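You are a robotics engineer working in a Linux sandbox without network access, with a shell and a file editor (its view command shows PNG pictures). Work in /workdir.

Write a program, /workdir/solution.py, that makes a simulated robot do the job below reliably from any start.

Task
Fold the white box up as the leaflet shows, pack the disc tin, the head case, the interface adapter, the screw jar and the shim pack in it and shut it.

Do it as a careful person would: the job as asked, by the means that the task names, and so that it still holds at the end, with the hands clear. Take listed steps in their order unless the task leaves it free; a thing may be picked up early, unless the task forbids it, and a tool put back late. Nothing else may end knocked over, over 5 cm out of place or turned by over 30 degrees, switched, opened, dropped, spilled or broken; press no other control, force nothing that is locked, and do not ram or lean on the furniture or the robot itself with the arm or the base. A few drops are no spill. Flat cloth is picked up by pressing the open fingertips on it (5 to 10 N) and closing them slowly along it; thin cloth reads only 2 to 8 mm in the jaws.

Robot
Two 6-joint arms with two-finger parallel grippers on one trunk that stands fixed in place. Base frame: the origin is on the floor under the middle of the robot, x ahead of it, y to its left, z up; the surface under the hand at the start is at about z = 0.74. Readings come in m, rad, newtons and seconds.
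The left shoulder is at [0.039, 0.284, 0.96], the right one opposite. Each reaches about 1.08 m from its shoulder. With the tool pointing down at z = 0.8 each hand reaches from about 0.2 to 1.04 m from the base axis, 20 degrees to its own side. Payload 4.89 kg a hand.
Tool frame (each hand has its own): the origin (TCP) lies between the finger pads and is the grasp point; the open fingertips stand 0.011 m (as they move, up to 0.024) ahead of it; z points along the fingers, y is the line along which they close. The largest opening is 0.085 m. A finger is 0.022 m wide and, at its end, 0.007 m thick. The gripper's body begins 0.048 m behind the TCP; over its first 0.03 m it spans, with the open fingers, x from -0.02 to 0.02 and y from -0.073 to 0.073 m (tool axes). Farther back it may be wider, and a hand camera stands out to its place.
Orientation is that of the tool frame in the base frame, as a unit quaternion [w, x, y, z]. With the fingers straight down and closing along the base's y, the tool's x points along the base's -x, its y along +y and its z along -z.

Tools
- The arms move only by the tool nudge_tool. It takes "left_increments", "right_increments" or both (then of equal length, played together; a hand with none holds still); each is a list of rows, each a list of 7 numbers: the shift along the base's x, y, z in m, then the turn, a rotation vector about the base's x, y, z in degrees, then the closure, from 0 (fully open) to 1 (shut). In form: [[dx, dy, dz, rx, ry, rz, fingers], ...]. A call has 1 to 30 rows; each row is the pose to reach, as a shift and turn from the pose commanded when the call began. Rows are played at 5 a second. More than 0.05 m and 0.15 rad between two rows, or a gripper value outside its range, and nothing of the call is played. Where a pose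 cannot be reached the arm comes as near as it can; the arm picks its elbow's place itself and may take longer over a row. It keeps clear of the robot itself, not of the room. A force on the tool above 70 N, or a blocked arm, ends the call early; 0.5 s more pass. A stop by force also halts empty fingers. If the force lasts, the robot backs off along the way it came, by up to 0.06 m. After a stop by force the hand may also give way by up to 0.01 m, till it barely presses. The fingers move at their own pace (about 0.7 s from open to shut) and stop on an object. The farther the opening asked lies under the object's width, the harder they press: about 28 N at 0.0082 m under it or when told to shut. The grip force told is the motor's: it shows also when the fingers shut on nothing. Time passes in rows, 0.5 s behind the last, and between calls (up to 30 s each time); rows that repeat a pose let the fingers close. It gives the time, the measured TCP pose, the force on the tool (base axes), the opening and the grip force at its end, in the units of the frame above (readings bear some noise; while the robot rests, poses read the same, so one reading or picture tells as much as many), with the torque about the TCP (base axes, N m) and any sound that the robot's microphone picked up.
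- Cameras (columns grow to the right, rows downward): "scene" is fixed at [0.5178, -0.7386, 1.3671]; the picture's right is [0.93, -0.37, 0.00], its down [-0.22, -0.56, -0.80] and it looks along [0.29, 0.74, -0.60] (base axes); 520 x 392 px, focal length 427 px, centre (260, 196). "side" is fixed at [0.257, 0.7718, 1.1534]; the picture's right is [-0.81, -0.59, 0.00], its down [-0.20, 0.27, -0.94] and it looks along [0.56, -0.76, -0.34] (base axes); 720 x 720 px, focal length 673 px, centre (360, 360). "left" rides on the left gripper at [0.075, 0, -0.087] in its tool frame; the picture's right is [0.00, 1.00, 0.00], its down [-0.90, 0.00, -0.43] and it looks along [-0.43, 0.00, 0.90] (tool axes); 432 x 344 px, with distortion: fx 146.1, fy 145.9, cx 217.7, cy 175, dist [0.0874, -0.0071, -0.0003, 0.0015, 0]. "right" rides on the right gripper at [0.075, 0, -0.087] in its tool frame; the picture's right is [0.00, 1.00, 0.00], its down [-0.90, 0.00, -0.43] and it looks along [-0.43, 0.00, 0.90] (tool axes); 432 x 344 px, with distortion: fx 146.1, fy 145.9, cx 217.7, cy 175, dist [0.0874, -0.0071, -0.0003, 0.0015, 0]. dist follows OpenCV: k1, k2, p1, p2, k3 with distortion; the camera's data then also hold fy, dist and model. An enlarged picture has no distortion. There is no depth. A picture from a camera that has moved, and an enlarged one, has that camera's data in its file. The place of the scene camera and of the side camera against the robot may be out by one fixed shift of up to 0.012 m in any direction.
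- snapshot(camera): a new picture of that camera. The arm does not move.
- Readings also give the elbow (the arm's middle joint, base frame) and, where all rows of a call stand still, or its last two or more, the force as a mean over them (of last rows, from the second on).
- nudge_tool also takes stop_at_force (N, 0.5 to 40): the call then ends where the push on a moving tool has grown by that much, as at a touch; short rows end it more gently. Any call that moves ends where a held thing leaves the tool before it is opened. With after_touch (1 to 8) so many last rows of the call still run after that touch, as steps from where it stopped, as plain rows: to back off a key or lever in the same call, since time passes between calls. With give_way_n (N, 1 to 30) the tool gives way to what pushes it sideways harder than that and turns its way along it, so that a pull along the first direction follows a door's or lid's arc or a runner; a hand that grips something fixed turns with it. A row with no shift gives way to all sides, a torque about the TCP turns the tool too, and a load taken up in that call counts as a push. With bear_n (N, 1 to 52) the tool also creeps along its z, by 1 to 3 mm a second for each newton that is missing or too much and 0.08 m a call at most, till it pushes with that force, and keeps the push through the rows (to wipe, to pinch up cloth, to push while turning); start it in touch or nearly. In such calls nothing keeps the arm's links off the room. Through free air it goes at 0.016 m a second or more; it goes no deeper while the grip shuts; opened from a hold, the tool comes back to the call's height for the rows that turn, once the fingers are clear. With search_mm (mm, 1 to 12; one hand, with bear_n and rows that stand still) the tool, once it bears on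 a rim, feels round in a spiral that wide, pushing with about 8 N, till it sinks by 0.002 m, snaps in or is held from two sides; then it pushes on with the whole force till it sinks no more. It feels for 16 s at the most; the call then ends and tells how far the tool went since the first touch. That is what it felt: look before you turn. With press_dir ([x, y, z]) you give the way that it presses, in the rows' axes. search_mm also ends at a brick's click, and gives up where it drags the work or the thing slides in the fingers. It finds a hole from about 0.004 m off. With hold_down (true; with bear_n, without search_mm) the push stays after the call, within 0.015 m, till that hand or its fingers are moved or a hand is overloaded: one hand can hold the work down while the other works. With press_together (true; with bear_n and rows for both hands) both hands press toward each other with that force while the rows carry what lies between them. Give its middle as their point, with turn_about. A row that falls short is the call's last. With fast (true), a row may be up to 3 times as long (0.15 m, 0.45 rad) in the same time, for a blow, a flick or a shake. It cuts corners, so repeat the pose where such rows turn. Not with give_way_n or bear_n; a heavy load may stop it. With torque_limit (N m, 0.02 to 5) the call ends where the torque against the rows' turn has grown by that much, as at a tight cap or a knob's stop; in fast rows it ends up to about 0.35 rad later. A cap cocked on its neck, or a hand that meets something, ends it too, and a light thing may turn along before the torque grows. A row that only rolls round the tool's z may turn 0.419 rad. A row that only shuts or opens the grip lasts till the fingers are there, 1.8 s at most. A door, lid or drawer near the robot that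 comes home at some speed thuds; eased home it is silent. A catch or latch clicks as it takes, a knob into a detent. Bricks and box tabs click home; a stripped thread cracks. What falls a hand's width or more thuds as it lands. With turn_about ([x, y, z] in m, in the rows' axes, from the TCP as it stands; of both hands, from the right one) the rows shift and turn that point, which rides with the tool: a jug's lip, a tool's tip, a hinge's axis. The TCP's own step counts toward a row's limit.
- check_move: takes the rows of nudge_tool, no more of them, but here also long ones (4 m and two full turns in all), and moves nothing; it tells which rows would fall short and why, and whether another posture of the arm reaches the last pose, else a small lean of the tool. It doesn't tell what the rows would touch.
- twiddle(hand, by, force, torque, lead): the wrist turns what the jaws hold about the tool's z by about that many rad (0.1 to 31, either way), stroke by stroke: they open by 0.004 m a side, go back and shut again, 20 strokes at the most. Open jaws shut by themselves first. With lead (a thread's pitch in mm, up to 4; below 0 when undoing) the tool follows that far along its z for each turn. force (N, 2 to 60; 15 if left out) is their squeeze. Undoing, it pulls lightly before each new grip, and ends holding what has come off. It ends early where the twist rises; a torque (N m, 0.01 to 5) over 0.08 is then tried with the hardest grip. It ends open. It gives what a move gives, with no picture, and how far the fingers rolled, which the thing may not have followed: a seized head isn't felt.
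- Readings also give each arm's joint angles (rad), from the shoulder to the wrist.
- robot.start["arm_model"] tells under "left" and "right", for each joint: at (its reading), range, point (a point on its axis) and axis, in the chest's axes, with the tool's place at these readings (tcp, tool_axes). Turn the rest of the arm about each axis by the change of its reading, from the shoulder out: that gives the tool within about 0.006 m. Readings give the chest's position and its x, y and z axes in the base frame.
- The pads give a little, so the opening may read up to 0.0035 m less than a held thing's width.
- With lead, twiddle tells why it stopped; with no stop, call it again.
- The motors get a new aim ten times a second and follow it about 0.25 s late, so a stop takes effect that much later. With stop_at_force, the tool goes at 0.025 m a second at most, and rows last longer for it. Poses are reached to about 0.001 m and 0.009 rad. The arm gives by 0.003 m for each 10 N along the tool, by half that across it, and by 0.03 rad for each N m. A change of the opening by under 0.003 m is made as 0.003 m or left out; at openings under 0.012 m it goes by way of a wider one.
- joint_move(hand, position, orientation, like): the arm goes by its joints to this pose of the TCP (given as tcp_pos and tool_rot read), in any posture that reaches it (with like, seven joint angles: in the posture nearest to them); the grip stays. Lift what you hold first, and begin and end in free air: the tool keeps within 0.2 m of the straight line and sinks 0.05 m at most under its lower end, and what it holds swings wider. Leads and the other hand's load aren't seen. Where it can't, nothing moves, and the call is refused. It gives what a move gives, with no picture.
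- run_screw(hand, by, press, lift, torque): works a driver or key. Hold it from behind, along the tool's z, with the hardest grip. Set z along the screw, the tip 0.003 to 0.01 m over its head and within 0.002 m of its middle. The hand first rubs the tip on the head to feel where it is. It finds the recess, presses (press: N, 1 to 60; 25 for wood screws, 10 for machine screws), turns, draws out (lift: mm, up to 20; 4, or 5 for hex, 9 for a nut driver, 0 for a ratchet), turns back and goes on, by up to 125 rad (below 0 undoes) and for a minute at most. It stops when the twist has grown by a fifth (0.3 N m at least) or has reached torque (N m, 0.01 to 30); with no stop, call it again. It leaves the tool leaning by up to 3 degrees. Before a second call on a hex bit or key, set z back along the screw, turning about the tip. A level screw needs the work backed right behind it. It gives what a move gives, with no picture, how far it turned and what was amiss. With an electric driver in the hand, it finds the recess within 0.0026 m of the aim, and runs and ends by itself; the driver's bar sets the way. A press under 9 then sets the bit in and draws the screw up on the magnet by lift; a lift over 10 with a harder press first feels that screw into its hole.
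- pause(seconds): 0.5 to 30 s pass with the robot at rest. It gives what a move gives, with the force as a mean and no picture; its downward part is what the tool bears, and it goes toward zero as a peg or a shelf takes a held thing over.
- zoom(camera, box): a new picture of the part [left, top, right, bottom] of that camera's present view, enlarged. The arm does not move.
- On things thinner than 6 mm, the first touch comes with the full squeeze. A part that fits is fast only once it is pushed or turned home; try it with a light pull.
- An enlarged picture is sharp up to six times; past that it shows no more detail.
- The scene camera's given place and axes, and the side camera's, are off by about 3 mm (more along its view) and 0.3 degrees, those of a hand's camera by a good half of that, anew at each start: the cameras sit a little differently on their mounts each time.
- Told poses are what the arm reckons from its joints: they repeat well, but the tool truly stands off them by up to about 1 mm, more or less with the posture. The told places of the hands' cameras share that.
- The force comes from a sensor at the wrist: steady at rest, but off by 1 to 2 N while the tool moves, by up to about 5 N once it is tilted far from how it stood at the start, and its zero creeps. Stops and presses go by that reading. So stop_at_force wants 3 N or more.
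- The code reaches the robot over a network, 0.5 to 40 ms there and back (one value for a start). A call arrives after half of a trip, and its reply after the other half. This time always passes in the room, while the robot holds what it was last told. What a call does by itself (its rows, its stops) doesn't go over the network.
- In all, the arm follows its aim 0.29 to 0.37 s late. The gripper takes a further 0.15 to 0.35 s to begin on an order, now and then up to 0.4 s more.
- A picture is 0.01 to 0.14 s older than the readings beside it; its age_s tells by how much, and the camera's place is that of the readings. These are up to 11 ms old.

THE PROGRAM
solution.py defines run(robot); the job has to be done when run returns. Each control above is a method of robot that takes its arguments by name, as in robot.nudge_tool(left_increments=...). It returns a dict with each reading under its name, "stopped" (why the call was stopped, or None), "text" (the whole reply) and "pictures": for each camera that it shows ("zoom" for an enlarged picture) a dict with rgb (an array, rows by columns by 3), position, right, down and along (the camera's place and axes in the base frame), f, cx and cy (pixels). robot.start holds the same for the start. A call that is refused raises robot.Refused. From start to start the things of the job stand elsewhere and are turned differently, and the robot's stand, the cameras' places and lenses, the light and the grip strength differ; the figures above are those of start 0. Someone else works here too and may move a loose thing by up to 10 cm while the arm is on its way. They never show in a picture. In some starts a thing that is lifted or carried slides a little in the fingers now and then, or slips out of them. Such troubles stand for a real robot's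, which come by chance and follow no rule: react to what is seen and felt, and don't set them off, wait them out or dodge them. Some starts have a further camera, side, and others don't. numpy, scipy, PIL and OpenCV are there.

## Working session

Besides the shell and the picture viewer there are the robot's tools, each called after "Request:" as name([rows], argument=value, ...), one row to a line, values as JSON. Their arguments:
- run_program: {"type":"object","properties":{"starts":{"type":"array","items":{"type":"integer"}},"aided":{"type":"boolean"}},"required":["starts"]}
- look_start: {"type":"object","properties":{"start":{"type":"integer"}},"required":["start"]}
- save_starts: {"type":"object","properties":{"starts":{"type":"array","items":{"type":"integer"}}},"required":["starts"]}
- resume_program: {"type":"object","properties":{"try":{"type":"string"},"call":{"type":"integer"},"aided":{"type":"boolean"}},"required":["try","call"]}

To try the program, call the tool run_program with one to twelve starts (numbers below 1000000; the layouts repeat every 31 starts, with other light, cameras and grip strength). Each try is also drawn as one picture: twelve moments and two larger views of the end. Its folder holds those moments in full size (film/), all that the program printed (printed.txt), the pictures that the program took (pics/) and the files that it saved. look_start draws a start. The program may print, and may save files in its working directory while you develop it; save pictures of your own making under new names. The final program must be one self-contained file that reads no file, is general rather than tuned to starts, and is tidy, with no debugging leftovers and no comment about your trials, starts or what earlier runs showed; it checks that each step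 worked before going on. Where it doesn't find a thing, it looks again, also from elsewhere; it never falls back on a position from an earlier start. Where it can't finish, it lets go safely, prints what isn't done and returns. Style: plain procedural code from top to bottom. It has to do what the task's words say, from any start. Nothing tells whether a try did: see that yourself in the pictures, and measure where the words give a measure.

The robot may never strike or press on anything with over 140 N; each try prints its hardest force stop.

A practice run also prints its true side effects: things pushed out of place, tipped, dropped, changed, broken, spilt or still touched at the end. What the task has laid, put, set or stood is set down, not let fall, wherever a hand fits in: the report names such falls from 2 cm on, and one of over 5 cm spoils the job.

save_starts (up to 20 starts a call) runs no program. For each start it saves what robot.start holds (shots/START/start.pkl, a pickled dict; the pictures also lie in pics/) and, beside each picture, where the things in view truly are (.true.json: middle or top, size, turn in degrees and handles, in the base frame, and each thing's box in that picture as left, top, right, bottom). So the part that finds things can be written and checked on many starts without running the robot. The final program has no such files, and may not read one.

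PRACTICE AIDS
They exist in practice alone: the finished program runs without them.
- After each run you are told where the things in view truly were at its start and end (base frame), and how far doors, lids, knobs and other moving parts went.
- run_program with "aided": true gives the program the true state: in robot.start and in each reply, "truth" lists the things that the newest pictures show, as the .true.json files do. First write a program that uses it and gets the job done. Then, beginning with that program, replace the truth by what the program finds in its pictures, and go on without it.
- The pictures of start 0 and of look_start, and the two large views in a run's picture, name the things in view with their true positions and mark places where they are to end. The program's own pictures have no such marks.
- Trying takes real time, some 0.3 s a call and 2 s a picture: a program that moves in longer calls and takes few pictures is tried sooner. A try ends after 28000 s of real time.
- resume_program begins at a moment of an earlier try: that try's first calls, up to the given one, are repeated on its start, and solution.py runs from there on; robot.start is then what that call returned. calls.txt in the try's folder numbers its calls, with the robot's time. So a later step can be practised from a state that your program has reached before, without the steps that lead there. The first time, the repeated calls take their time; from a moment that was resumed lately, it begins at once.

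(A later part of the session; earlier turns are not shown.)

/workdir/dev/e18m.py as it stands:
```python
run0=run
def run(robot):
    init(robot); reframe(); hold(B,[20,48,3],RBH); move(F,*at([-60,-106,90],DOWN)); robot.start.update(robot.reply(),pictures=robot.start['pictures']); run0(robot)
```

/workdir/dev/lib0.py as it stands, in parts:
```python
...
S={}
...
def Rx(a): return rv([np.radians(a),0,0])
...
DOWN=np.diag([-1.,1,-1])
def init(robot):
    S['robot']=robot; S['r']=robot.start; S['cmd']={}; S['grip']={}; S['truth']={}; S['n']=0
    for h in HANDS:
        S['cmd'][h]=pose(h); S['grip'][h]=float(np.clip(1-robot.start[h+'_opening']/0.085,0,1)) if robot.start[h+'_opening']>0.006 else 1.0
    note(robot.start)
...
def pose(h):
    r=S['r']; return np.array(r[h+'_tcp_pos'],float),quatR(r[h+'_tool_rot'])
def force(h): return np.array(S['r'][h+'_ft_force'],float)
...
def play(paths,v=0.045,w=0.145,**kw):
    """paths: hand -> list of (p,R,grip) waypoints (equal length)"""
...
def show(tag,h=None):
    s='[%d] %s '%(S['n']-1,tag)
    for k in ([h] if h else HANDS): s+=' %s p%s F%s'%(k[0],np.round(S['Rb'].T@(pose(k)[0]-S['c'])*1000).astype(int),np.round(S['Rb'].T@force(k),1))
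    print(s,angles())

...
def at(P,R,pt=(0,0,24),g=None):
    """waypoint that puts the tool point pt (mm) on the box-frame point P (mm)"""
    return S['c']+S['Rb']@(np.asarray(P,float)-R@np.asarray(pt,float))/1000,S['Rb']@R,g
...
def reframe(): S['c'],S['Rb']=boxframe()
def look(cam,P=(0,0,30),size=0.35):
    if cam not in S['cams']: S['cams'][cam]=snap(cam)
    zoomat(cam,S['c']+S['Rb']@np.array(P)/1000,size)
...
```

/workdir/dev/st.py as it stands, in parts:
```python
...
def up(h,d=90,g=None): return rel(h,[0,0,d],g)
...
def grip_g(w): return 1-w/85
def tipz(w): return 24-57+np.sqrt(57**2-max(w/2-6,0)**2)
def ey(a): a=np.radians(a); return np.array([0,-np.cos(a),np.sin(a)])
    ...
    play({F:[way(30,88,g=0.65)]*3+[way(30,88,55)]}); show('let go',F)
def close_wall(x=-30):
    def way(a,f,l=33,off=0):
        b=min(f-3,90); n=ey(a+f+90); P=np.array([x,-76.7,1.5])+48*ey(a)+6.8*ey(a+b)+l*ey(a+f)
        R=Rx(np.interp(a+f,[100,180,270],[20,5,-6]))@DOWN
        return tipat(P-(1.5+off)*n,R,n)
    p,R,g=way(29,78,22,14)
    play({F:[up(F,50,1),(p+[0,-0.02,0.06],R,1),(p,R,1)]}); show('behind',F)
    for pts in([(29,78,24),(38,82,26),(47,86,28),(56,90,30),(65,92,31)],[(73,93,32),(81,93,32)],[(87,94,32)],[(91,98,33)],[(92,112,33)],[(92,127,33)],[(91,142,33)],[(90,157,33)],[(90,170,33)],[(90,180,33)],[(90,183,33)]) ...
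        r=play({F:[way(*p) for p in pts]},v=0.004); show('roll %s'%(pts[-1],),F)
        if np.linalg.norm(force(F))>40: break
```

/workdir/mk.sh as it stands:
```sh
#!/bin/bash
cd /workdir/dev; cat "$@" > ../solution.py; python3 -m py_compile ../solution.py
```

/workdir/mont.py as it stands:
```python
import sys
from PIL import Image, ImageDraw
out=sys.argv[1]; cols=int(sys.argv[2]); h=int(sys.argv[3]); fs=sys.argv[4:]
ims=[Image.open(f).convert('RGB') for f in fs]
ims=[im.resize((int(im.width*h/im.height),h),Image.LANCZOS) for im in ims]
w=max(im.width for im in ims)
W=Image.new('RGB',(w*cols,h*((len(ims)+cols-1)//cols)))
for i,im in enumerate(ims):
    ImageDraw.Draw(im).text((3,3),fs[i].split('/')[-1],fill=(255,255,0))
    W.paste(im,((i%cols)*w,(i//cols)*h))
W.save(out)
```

Request:
resume_program(try="021_start1", call=65, aided=true)

```text
start 1: the program ran to its end; ended at 182 s after 11 calls; force stops 0; side effects: kit box is still touched; picture: runs/022_start1/film.png
truly, at the start (base frame, m): white box middle [0.762, -0.059, 0.741], turned -4.0 degrees; disc tin middle [0.851, 0.344, 0.748], turned -104.0 degrees; white box inside top [0.762, -0.057, 0.743], turned -4.0 degrees; head case middle [0.949, 0.269, 0.749], turned 97.0 degrees; interface adapter middle [0.648, -0.348, 0.748], turned -95.0 degrees; screw jar middle [0.916, -0.324, 0.75], turned 75.0 degrees; shim pack middle [0.614, -0.242, 0.748], turned 46.0 degrees; white box inner wall middle [0.752, -0.214, 0.741], turned to 0.0 degrees (shut 90.0, open 0.0); white box wall top middle [0.754, -0.187, 0.741], turned to -0.0 degrees (shut 90.0, open 0.0); white box front wall middle [0.755, -0.16, 0.741], turned to -0.0 degrees (shut 90.0, open 0.0); white box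 left front ear middle [0.645, -0.154, 0.741], turned to -0.0 degrees (shut 90.0, open 0.0); white box right front ear middle [0.866, -0.169, 0.741], turned to -0.0 degrees (shut 90.0, open 0.0); white box left lid wing middle [0.676, 0.146, 0.741], turned to 0.0 degrees (shut 90.0, open 0.0); white box left back ear middle [0.659, 0.048, 0.741], turned to 0.0 degrees (shut 90.0, open 0.0); white box left side middle [0.652, -0.052, 0.741], turned to 0.0 degrees (shut 90.0, open 0.0); white box lid middle [0.775, 0.137, 0.741], turned to 0.0 degrees (shut 90.0, open 0.0)
truly, at the end (base frame, m): white box middle [0.638, -0.006, 0.741], turned 1.0 degrees; disc tin middle [0.851, 0.344, 0.748], turned -104.0 degrees; white box inside top [0.638, -0.004, 0.743], turned 1.0 degrees; head case middle [0.949, 0.269, 0.749], turned 97.0 degrees; interface adapter middle [0.648, -0.348, 0.748], turned -95.0 degrees; screw jar middle [0.916, -0.324, 0.75], turned 75.0 degrees; shim pack middle [0.614, -0.242, 0.748], turned 46.0 degrees; white box right back ear middle [0.7, 0.076, 0.769], turned to 73.6 degrees (shut 90.0, open 0.0); white box back wall middle [0.636, 0.095, 0.742], turned to 0.3 degrees (shut 90.0, open 0.0); white box right side middle [0.728, -0.004, 0.765], turned to 82.3 degrees (shut 90.0, open 0.0); white box left back ear middle [0.572, 0.073, 0.769], turned to 74.9 degrees (shut 90.0, open 0.0); white box inner wall middle [0.641, -0.104, 0.8], turned to 2.4 degrees (shut 90.0, open 0.0); white box left front ear middle [0.579, -0.084, 0.769], turned to 83.8 degrees (shut 90.0, open 0.0); white box left side middle [0.549, -0.008, 0.765], turned to 82.5 degrees (shut 90.0, open 0.0); white box wall top middle [0.641, -0.117, 0.776], turned to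 76.3 degrees (shut 90.0, open 0.0); white box front wall middle [0.641, -0.101, 0.757], turned to 40.8 degrees (shut 90.0, open 0.0)
truly, parts that move: white box inner wall turns from 90 (shut) to 0 (open) degrees: 0 at the start, -0.6 to 14.7 on the way, 2.4 at the end; white box wall top turns from 90 (shut) to 0 (open) degrees: -0 at the start, -0.1 to 131 on the way, 76.3 at the end; white box front wall turns from 90 (shut) to 0 (open) degrees: -0 at the start, -0 to 94.5 on the way, 40.8 at the end; white box left front ear turns from 90 (shut) to 0 (open) degrees: -0 at the start, -0 to 128 on the way, 83.8 at the end; white box right front ear turns from 90 (shut) to 0 (open) degrees: -0 at the start, -0 to 91.1 on the way, 91.1 at the end; white box left lid wing turns from 90 (shut) to 0 (open) degrees: 0 at the start, 0 to 0 on the way, 0 at the end; white box left back ear turns from 90 (shut) to 0 (open) degrees: 0 at the start, 0 to 74.9 on the way, 74.9 at the end; white box left side turns from 90 (shut) to 0 (open) degrees: 0 at the start, 0 to 91.9 on the way, 82.5 at the end
```

```bash
cd /workdir; cat runs/022_start1/log.txt | cut -c1-230 | sed 's/LeBaEa 75, //; s/RiBaEa 74, //'; python3 mont.py m.png 3 400 $(ls runs/022_start1/pics/*_zoom.png | tail -2); tail -1 runs/022_start1/calls.txt
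```

```text
[1] behind  r p[ -31 -139   82] F[ 1.8 -0.9  0.4] ([0.638, -0.006, 0.741], 1.0, 0) FrWa 29, InWa 3, LeFrEa 84, LeSi 78, RiFrEa 83?, RiSi 78, WaTo 76
[2] roll (65, 92, 31)  r p[-30 -68  87] F[-0.  -1.6  1.8] ([0.638, -0.006, 0.741], 1.0, 0) FrWa 57, InWa 4, LeFrEa 90, LeSi 78?, RiFrEa 91, RiSi 78, WaTo 93
[3] roll (81, 93, 32)  r p[-29 -48  79] F[ 0.9 -1.9  4.7] ([0.638, -0.006, 0.741], 1.0, 0) FrWa 75, InWa 5, LeFrEa 115, LeSi 84, RiFrEa 91?, RiSi 84, WaTo 93
[4] roll (87, 94, 32)  r p[-30 -43  76] F[ 2.3 -1.4  4.8] ([0.638, -0.006, 0.741], 1.0, 0) FrWa 79, InWa 5, LeFrEa 122, LeSi 87, RiFrEa 91?, RiSi 87, WaTo 93
[5] roll (91, 98, 33)  r p[-30 -38  73] F[ 0.5 -3.9  8.5] ([0.638, -0.006, 0.741], 1.0, 0) FrWa 84, InWa 5, LeFrEa 128, LeSi 92, RiFrEa 91?, RiSi 92, WaTo 95
[6] roll (92, 112, 33)  r p[-30 -37  72] F[-2.3 -8.1 26.2] ([0.638, -0.006, 0.741], 1.0, 0) FrWa 84, InWa 5, LeFrEa 128, LeSi 92, RiFrEa 91?, RiSi 92, WaTo 94
[7] roll (92, 127, 33)  r p[-30 -37  71] F[-12.   -3.8  59.4] ([0.638, -0.006, 0.741], 1.0, 0) FrWa 84, InWa 7, LeFrEa 128, LeSi 92, RiFrEa 91?, RiSi 92, WaTo 93
[10] end  l p[20 46 28] F[-3.7  0.6 25.6] r p[-31 -23 114] F[ 0.6 -0.3 -0.2] ([0.638, -0.006, 0.741], 1.0, 0) FrWa 41, InWa 2, LeFrEa 84, LeSi 82, RiFrEa 91?, RiSi 82, WaTo 76
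76 182.0 s zoom
```

View /workdir/m.png

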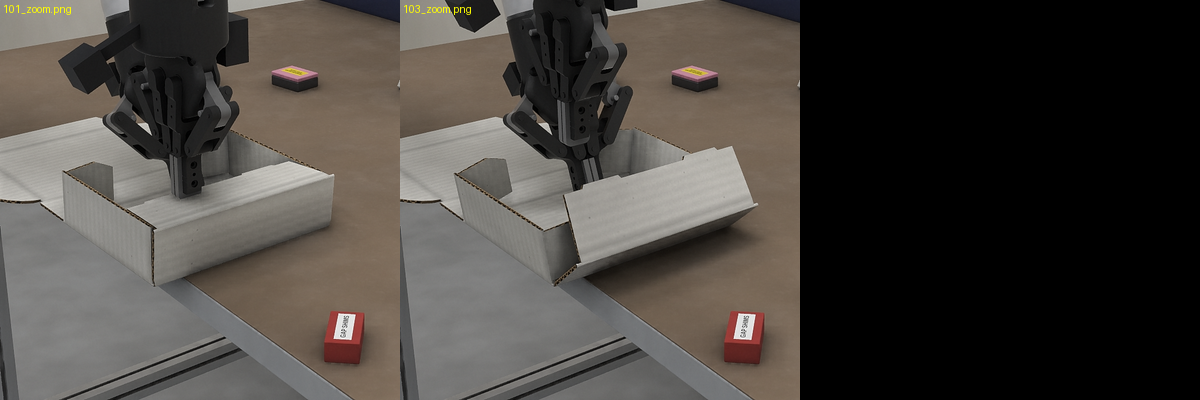

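```bash
cd /workdir; python3 - <<'EOF'
s=open('dev/st.py').read()
s=s[:s.index("def close_wall(")]
s+='''def close_wall():
    def way(P,t,w): return at([0,*P],Rx(t)@DOWN,(0,-w/2,tipz(w)),grip_g(w))
    def vee(f,l=33):
        b=min(f-3,90); I=(np.array([0,-76.7,49.5])+6.8*ey(90+b)+l*ey(90+f)-0.5*ey(180+f))[1:]
        O=np.array([-76.7,np.interp(f,[90,180],[14,17])]); d=I-O
        return way(O,np.degrees(np.arctan2(d[1],d[0])),np.hypot(*d))
    play({F:[(pose(F)[0]+[0,0,0.08],None,0),way((-150,60),40,85),way((-135,14),35,85)]}); show('behind',F)
    P=[way((-76.7,1.5)+30*ey(a)[1:]-0.5*ey(a+90)[1:],40,85) for a in(30,42,54,64,72,80,87)]
    play({F:P+[way((-77.5,22),48,85),way((-77.2,14),55,85),way((-77.2,14),55,80),way((-77.2,14),55,75),way((-77.2,14),55,70)]},v=0.008); show('wall up',F); look('side')
    for fs in((66,74,82),(90,97),(104,111),(118,125),(132,139,146),(153,160),(167,174)):
        play({F:[vee(f) for f in fs]},v=0.006); show('close %d %.1f %s'%(fs[-1],S['r'][F+'_opening']*1000,S['r'][F+'_grip_force']),F)
        if np.linalg.norm(force(F))>35: return
    play({F:[at([0,-73.3,17],DOWN,g=1)]*4}); show('pinch %.1f %s'%(S['r'][F+'_opening']*1000,S['r'][F+'_grip_force']),F)
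'''
open('dev/st.py','w').write(s)
EOF
cat > dev/e18.py <<'EOF'
def run(robot):
    init(robot); S['cams']={}; reframe()
    close_wall(); look('side')
    play({F:[up(F,0,0.65)]*3+[up(F,80)]}); show('end'); look('side')
EOF
./mk.sh lib0.py st.py e18.py e18m.py;  python3 dry.py 0.6355 0 0; ./mk.sh lib0.py st.py e18.py
```

```text
calls 19 time 23
```

Request:
resume_program(try="021_start1", call=65, aided=true)

```text
start 1: the program ran to its end; ended at 188 s after 15 calls; force stops 1, the hardest at 70 N; side effects: kit box is still touched; picture: runs/023_start1/film.png
truly, at the start (base frame, m): white box middle [0.762, -0.059, 0.741], turned -4.0 degrees; disc tin middle [0.851, 0.344, 0.748], turned -104.0 degrees; white box inside top [0.762, -0.057, 0.743], turned -4.0 degrees; head case middle [0.949, 0.269, 0.749], turned 97.0 degrees; interface adapter middle [0.648, -0.348, 0.748], turned -95.0 degrees; screw jar middle [0.916, -0.324, 0.75], turned 75.0 degrees; shim pack middle [0.614, -0.242, 0.748], turned 46.0 degrees; white box inner wall middle [0.752, -0.214, 0.741], turned to 0.0 degrees (shut 90.0, open 0.0); white box wall top middle [0.754, -0.187, 0.741], turned to -0.0 degrees (shut 90.0, open 0.0); white box front wall middle [0.755, -0.16, 0.741], turned to -0.0 degrees (shut 90.0, open 0.0); white box left front ear middle [0.645, -0.154, 0.741], turned to -0.0 degrees (shut 90.0, open 0.0); white box right front ear middle [0.866, -0.169, 0.741], turned to -0.0 degrees (shut 90.0, open 0.0); white box left lid wing middle [0.676, 0.146, 0.741], turned to 0.0 degrees (shut 90.0, open 0.0); white box left back ear middle [0.659, 0.048, 0.741], turned to 0.0 degrees (shut 90.0, open 0.0); white box left side middle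 [0.652, -0.052, 0.741], turned to 0.0 degrees (shut 90.0, open 0.0); white box lid middle [0.775, 0.137, 0.741], turned to 0.0 degrees (shut 90.0, open 0.0)
truly, at the end (base frame, m): white box middle [0.638, -0.007, 0.741], turned 1.0 degrees; disc tin middle [0.851, 0.344, 0.748], turned -104.0 degrees; white box inside top [0.638, -0.005, 0.743], turned 1.0 degrees; head case middle [0.949, 0.269, 0.749], turned 97.0 degrees; interface adapter middle [0.648, -0.348, 0.748], turned -95.0 degrees; screw jar middle [0.916, -0.324, 0.75], turned 75.0 degrees; shim pack middle [0.614, -0.242, 0.748], turned 46.0 degrees; white box inner wall middle [0.64, -0.108, 0.794], turned to 31.7 degrees (shut 90.0, open 0.0); white box right back ear middle [0.701, 0.075, 0.769], turned to 73.5 degrees (shut 90.0, open 0.0); white box back wall middle [0.636, 0.094, 0.742], turned to 0.1 degrees (shut 90.0, open 0.0); white box wall top middle [0.64, -0.123, 0.772], turned to 61.0 degrees (shut 90.0, open 0.0); white box front wall middle [0.64, -0.103, 0.755], turned to 34.0 degrees (shut 90.0, open 0.0); white box right side middle [0.728, -0.005, 0.765], turned to 82.3 degrees (shut 90.0, open 0.0); white box right front ear middle [0.7, -0.082, 0.769], turned to 83.3 degrees (shut 90.0, open 0.0); white box left front ear middle [0.579, -0.084, 0.769], turned to 83.5 degrees (shut 90.0, open 0.0); white box left back ear middle [0.573, 0.072, 0.769], turned to 74.7 degrees (shut 90.0, open 0.0)
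truly, parts that move: white box inner wall turns from 90 (shut) to 0 (open) degrees: 0 at the start, 0 to 61.8 on the way, 31.7 at the end; white box wall top turns from 90 (shut) to 0 (open) degrees: -0 at the start, -0 to 100 on the way, 61 at the end; white box front wall turns from 90 (shut) to 0 (open) degrees: -0 at the start, -0 to 69.8 on the way, 34 at the end; white box left front ear turns from 90 (shut) to 0 (open) degrees: -0 at the start, -0 to 103.4 on the way, 83.5 at the end; white box right front ear turns from 90 (shut) to 0 (open) degrees: -0 at the start, -0 to 102.6 on the way, 83.3 at the end; white box left lid wing turns from 90 (shut) to 0 (open) degrees: 0 at the start, 0 to 0 on the way, 0 at the end; white box left back ear turns from 90 (shut) to 0 (open) degrees: 0 at the start, 0 to 74.9 on the way, 74.7 at the end; white box left side turns from 90 (shut) to 0 (open) degrees: 0 at the start, 0 to 91.5 on the way, 82.4 at the end
```

```bash
cd /workdir; cat runs/023_start1/log.txt | cut -c1-230 | sed 's/LeBaEa 75, //; s/RiBaEa 74, //'; python3 mont.py m.png 3 400 $(ls runs/023_start1/pics/*_zoom.png | tail -3); tail -1 runs/023_start1/calls.txt
```

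```text
[1] behind  r p[   0 -106   48] F[ 2.7 -1.2  1.8] ([0.638, -0.006, 0.741], 1.0, 0) FrWa 29, InWa 3, LeFrEa 84, LeSi 78, RiFrEa 83, RiSi 78, WaTo 76
  # 2 ['stopped in row 15 (right hand): the held thing left the tool; the commanded pose is now the measured one']
[2] wall up  r p[  0 -74  52] F[ 3.8 -6.6  0.8] ([0.638, -0.006, 0.741], 1.0, 0) FrWa 68, InWa 2, LeFrEa 84, LeSi 79, RiFrEa 84, RiSi 79, WaTo 70
[5] close 82 62.9 12.3  r p[  1 -75  48] F[  3.5 -13.3   2.8] ([0.638, -0.006, 0.741], 1.0, 0) FrWa 64, InWa 5, LeFrEa 88, LeSi 80, RiFrEa 88, RiSi 79, WaTo 86
[6] close 97 58.1 19.2  r p[  0 -71  46] F[  3.7 -20.    1.5] ([0.638, -0.005, 0.741], 1.0, 0) FrWa 64, InWa 6, LeFrEa 95, LeSi 84, RiFrEa 96, RiSi 84, WaTo 94
[7] close 111 54.0 22.6  r p[  0 -69  44] F[  0.2 -17.4   1.9] ([0.638, -0.004, 0.741], 1.0, 0) FrWa 64, InWa 8, LeFrEa 98, LeSi 89, RiFrEa 98, RiSi 89, WaTo 100
[8] close 125 52.2 23.0  r p[  0 -67  42] F[  2.  -11.9   1.4] ([0.638, -0.004, 0.741], 1.0, 0) FrWa 64, InWa 12, LeFrEa 97, LeSi 89?, RiFrEa 98, RiSi 89, WaTo 96
[9] close 146 51.1 20.8  r p[  0 -64  43] F[3.7 4.7 0.5] ([0.638, -0.004, 0.743], 1.0, 1) FrWa 69, InWa 32, LeFrEa 103, LeSi 91, RiFrEa 103, RiSi 91, WaTo 82
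[10] close 160 52.5 23.3  r p[  0 -67  45] F[ 0.3 13.5  5.4] ([0.638, -0.005, 0.741], 1.0, 0) FrWa 69, InWa 35, LeFrEa 103, LeSi 91, RiFrEa 103, RiSi 91, WaTo 80
[11] close 174 50.7 19.6  r p[  0 -69  45] F[-1.8 22.  11.7] ([0.638, -0.005, 0.741], 1.0, 0) FrWa 70, InWa 60, LeFrEa 97, LeSi 92, RiFrEa 92, RiSi 91, WaTo 60
[12] pinch 50.3 20.2  r p[  0 -70  44] F[-1.2 29.2 17.6] ([0.638, -0.006, 0.741], 1.0, 0) FrWa 69, InWa 62, LeFrEa 89, LeSi 91, RiFrEa 89, RiSi 91, WaTo 58
  # 14 ['stops so far: 1, the hardest at 70 N', 'stopped in row 5 (left hand): the force on the tool passed its limit at 70 N (the readings are from after the stop); the commanded pose is now the measured one']
[14] end  l p[19 47 29] F[0.2 0.2 2.6] r p[  0 -81  92] F[ 0.1 -0.4  1.5] ([0.638, -0.007, 0.741], 1.0, 0) FrWa 34, InWa 32, LeFrEa 84, LeSi 82, RiFrEa 83, RiSi 82, WaTo 61
80 188.3 s zoom
```

View /workdir/m.png

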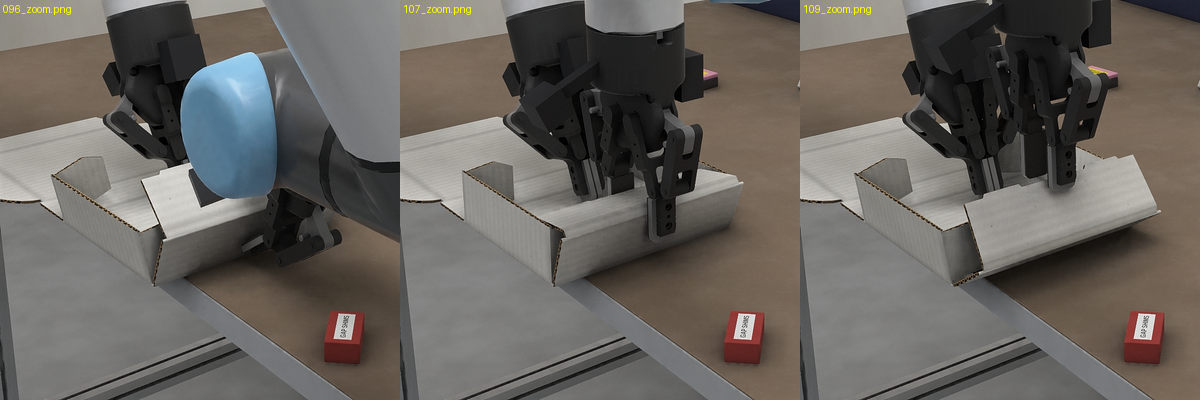

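```bash
cd /workdir && ls && cat mk.sh && cat dev/lib0.py
```

```text
__pycache__
dev
dry.py
geo.py
m.png
mk.sh
mont.py
ortho.py
pics
runs
sheet0.png
sheet1.png
shots
solution.py
start0
survey.py
#!/bin/bash
cd /workdir/dev; cat "$@" > ../solution.py; python3 -m py_compile ../solution.py
import numpy as np, cv2, time
from scipy.spatial.transform import Rotation as Rot
HANDS=('left','right')
S={}
np.set_printoptions(suppress=True)
_log=open('log.txt','w')
def print(*a):
    _log.write(' '.join(map(str,a))+'\n'); _log.flush()
def quatR(q): return Rot.from_quat([q[1],q[2],q[3],q[0]]).as_matrix()
def Rquat(R):
    q=Rot.from_matrix(R).as_quat(); return [float(q[3]),float(q[0]),float(q[1]),float(q[2])]
def rv(v): return Rot.from_rotvec(np.asarray(v,float)).as_matrix()
def Rx(a): return rv([np.radians(a),0,0])
def Ry(a): return rv([0,np.radians(a),0])
def Rz(a): return rv([0,0,np.radians(a)])
DOWN=np.diag([-1.,1,-1])
def init(robot):
    S['robot']=robot; S['r']=robot.start; S['cmd']={}; S['grip']={}; S['truth']={}; S['n']=0
    for h in HANDS:
        S['cmd'][h]=pose(h); S['grip'][h]=float(np.clip(1-robot.start[h+'_opening']/0.085,0,1)) if robot.start[h+'_opening']>0.006 else 1.0
    note(robot.start)
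def note(r):
    S['n']+=1
    if 'left_tcp_pos' in r: S['r']=r
    for t in r.get('truth',[]): S['truth'][t['name']]=t; t['n']=S['n']
    return r
def pose(h):
    r=S['r']; return np.array(r[h+'_tcp_pos'],float),quatR(r[h+'_tool_rot'])
def force(h): return np.array(S['r'][h+'_ft_force'],float)
def sync(h): S['cmd'][h]=pose(h)
def play(paths,v=0.045,w=0.145,**kw):
    """paths: hand -> list of (p,R,grip) waypoints (equal length)"""
    for h in paths: sync(h)
    hs=list(paths); n=len(paths[hs[0]]); rows={h:[] for h in hs}
    prev={h:(*S['cmd'][h],S['grip'][h]) for h in hs}
    for i in range(n):
        k=1; nxt={}
        for h in hs:
            p,R,g=paths[h][i]
            p=prev[h][0] if p is None else np.asarray(p,float); R=prev[h][1] if R is None else R; g=prev[h][2] if g is None else g
            nxt[h]=(p,R,g)
            k=max(k,int(np.ceil(np.linalg.norm(p-prev[h][0])/v-1e-6)),int(np.ceil(Rot.from_matrix(R@prev[h][1].T).magnitude()/w-1e-6)))
        for h in hs:
            d=Rot.from_matrix(nxt[h][1]@prev[h][1].T).as_rotvec()
            for j in range(1,k+1):
                t=j/k; rows[h].append((prev[h][0]+t*(nxt[h][0]-prev[h][0]),rv(d*t)@prev[h][1],nxt[h][2]))
        prev=nxt
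    N=len(rows[hs[0]]); i=0
    while i<N:
        m=min(30,N-i)
        args={}
        while True:
            if all(Rot.from_matrix(x[1]@S['cmd'][h][1].T).magnitude()<2.9 for h in hs for x in rows[h][i:i+m]): break
            m-=1
        for h in hs:
            p0,R0=S['cmd'][h]
            args[h+'_increments']=[[*map(float,p-p0),*map(float,np.degrees(Rot.from_matrix(R@R0.T).as_rotvec())),float(g)] for p,R,g in rows[h][i:i+m]]
        r=note(S['robot'].nudge_tool(**args,**kw))
        for h in hs:
            S['cmd'][h]=rows[h][i+m-1][:2]; S['grip'][h]=rows[h][i+m-1][2]
        extra=[l for l in r['text'].split('\n') if not l.startswith(('time_s','left_','right_','chest','left joints','right joints'))]
        if (r['stopped'] or extra) and 'as much as was asked' not in str(r['stopped']): print('  #',S['n']-1,str(extra)[:250])
        if r['stopped'] or 'bear_n' in kw:
            for h in hs: sync(h)
            if r['stopped']: return r
        i+=m
    return r
def move(h,p=None,R=None,g=None,**kw): return play({h:[(p,R,g)]},**kw)
def snap(c): return note(S['robot'].snapshot(camera=c))['pictures'][c]
def zoom(c,box): return note(S['robot'].zoom(camera=c,box=[int(b) for b in box]))['pictures']['zoom']
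def project(pic,P):
    d=np.asarray(P,float)-pic['position']; z=d@pic['along']; x=d@pic['right']/z; y=d@pic['down']/z
    if pic.get('dist') is not None:
        k1,k2,p1,p2,k3=pic['dist']; r2=x*x+y*y; s=1+k1*r2+k2*r2**2+k3*r2**3
        x,y=x*s+2*p1*x*y+p2*(r2+2*x*x),y*s+p1*(r2+2*y*y)+2*p2*x*y
    return np.stack([pic['f']*x+pic['cx'],pic.get('fy',pic['f'])*y+pic['cy']],-1)
def zoomat(c,P,size):
    pic={k:np.array(v) if isinstance(v,list) else v for k,v in S['cams'][c].items()}
    u=project(pic,P); r=size/2*pic['f']/np.linalg.norm(np.asarray(P)-pic['position']); H,W=pic['rgb'].shape[:2]
    return zoom(c,[max(0,u[0]-r*W/H),max(0,u[1]-r),min(W,u[0]+r*W/H),min(H,u[1]+r)])
def boxframe():
    b=S['truth']['white box']; c=np.array(b['centre'],float); c[2]=0.74
    return c,Rz(b['yaw'])
def angles():
    T=S['truth']; b=T['white box']
    return str((b['centre'],b['yaw'],b['tilt']))+' '+', '.join('%s %.0f%s'%(''.join(w[0].upper()+w[1:2] for w in n[10:].split()),t['now'],'' if t['n']==S['n'] else '?') for n,t in sorted(T.items()) if 'now' in t and abs(t['now'])>1.9)
def ik(h,p,R):
    """joint angles (6) in the starting posture and the stretch of the arm (1 = straight)"""
    s=1 if h=='left' else -1
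    W=np.asarray(p,float)-0.242*R[:,2]-[0.06,0.42*s,0.96]
    d=np.hypot(W[0],W[1]); phi=np.arctan2(W[1],W[0])+s*np.arcsin(min(1,0.134/d))
    u=np.array([np.cos(phi),np.sin(phi),0]); n=np.array([-u[1],u[0],0])
    a5=np.cross(R[:,2],n); sn=np.linalg.norm(a5); a5/=sn
    P=W-0.1*a5; r,z=P@u,P[2]; D=np.hypot(r,z)
    el=np.arccos(np.clip((D*D-0.425**2-0.392**2)/(2*0.425*0.392),-1,1))
    q2=np.arctan2(r,z)-np.arctan2(0.392*np.sin(el),0.425+0.392*np.cos(el))
    q4=q2+el+np.arctan2(a5[2],a5@u)
    q5=np.arccos(np.clip(-s*R[:,2]@n,-1,1))
    q6=s*np.arctan2(np.cross(-a5,R[:,0])@(-R[:,2]),-a5@R[:,0])
    return np.array([-s*phi,q2,el,q4,q5,q6]),D/0.817
def touch(h,d,dist,f=4,v=0.004):
    p,R=pose(h)
    return move(h,p+np.asarray(d,float)*dist,None,None,v=v,stop_at_force=f)
def bear(h,f,n=6,**kw):
    p,R=pose(h)
    return play({h:[(p,R,None)]*n},bear_n=f,**kw)
def show(tag,h=None):
    s='[%d] %s '%(S['n']-1,tag)
    for k in ([h] if h else HANDS): s+=' %s p%s F%s'%(k[0],np.round(S['Rb'].T@(pose(k)[0]-S['c'])*1000).astype(int),np.round(S['Rb'].T@force(k),1))
    print(s,angles())

UP=np.array([0,0,1.])
def unit(v): v=np.asarray(v,float); return v/np.linalg.norm(v)
def orient(z,x):
    z=unit(z); x=unit(np.asarray(x,float)-z*(z@x)); return np.stack([x,np.cross(z,x),z],1)
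def lean(az,tilt,cam=1):
    """wrist displaced toward azimuth az (box frame); cam=1: camera on the upper side"""
    u=np.array([np.cos(np.radians(az)),np.sin(np.radians(az)),0]); a=np.radians(tilt)
    return orient(-u*np.sin(a)-UP*np.cos(a),cam*(-u*np.cos(a)+UP*np.sin(a)))
def at(P,R,pt=(0,0,24),g=None):
    """waypoint that puts the tool point pt (mm) on the box-frame point P (mm)"""
    return S['c']+S['Rb']@(np.asarray(P,float)-R@np.asarray(pt,float))/1000,S['Rb']@R,g
def rel(h,d,g=None): return pose(h)[0]+S['Rb']@np.asarray(d,float)/1000,None,g
def reframe(): S['c'],S['Rb']=boxframe()
def look(cam,P=(0,0,30),size=0.35):
    if cam not in S['cams']: S['cams'][cam]=snap(cam)
    zoomat(cam,S['c']+S['Rb']@np.array(P)/1000,size)
def hold(h,P,R,f=20,g=1):
    low=(11*np.sign(-R[2,0]) if abs(R[2,0])>0.02 else 0,0,24)
    play({h:[at(np.add(P,[0,0,70]),R,low,g),at(np.add(P,[0,0,22]),R,low,g)]})
    play({h:[at(np.add(P,[0,0,1]),R,low,g)]},v=0.006)
    bear(h,f,n=4,hold_down=True,press_dir=[0,0,-1])
def corner(H,u,L,th,tilt,s=12.5):
    t=np.radians(th); a=np.radians(tilt); e=u*np.cos(t)+UP*np.sin(t); n=u*np.sin(t)-UP*np.cos(t)
    return np.asarray(H,float)+L*e+1.5*n-s*(e if th>90-tilt else u*np.sin(a)+UP*np.cos(a))
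def slant(az,tilt,axis=(0,1,0),cam=1):
    """wrist toward az; the flat +x face of the fingers holds the crease direction"""
    u=np.array([np.cos(np.radians(az)),np.sin(np.radians(az)),0]); a=np.radians(tilt)
    z=-u*np.sin(a)-UP*np.cos(a); x=np.cross(z,axis); return orient(z,cam*x*np.sign(x[2]))
TIP=np.array([[x,y,z] for x in(-11,11) for y,z in((-6,24),(6,24),(-13,18),(13,18))],float)
def lead(R,d):
    """the point of the shut fingertips that is foremost in direction d"""
    return TIP[np.argmax(TIP@R.T@np.asarray(d,float))]
def arc(H,u,R,a0,a1,rho=36,step=6):
    """waypoints of shut fingertips that swing a flap (hinge point H, lying along u) from angle a0 to a1"""
    out=[]
    for a in np.radians(np.linspace(a0,a1,int(np.ceil(abs(a1-a0)/step))+1)):
        e=np.cos(a)*u+np.sin(a)*UP; n=-np.sin(a)*u+np.cos(a)*UP
        out.append(at(np.asarray(H,float)+rho*e-n*(1.5+max(TIP@R.T@n)-R@top(R)@n),R,top(R)))
    return out
X=np.array([1.,0,0]); Y=np.array([0,1.,0])
def top(R): return np.array([11*np.sign(R[2,0]),0,24])
```

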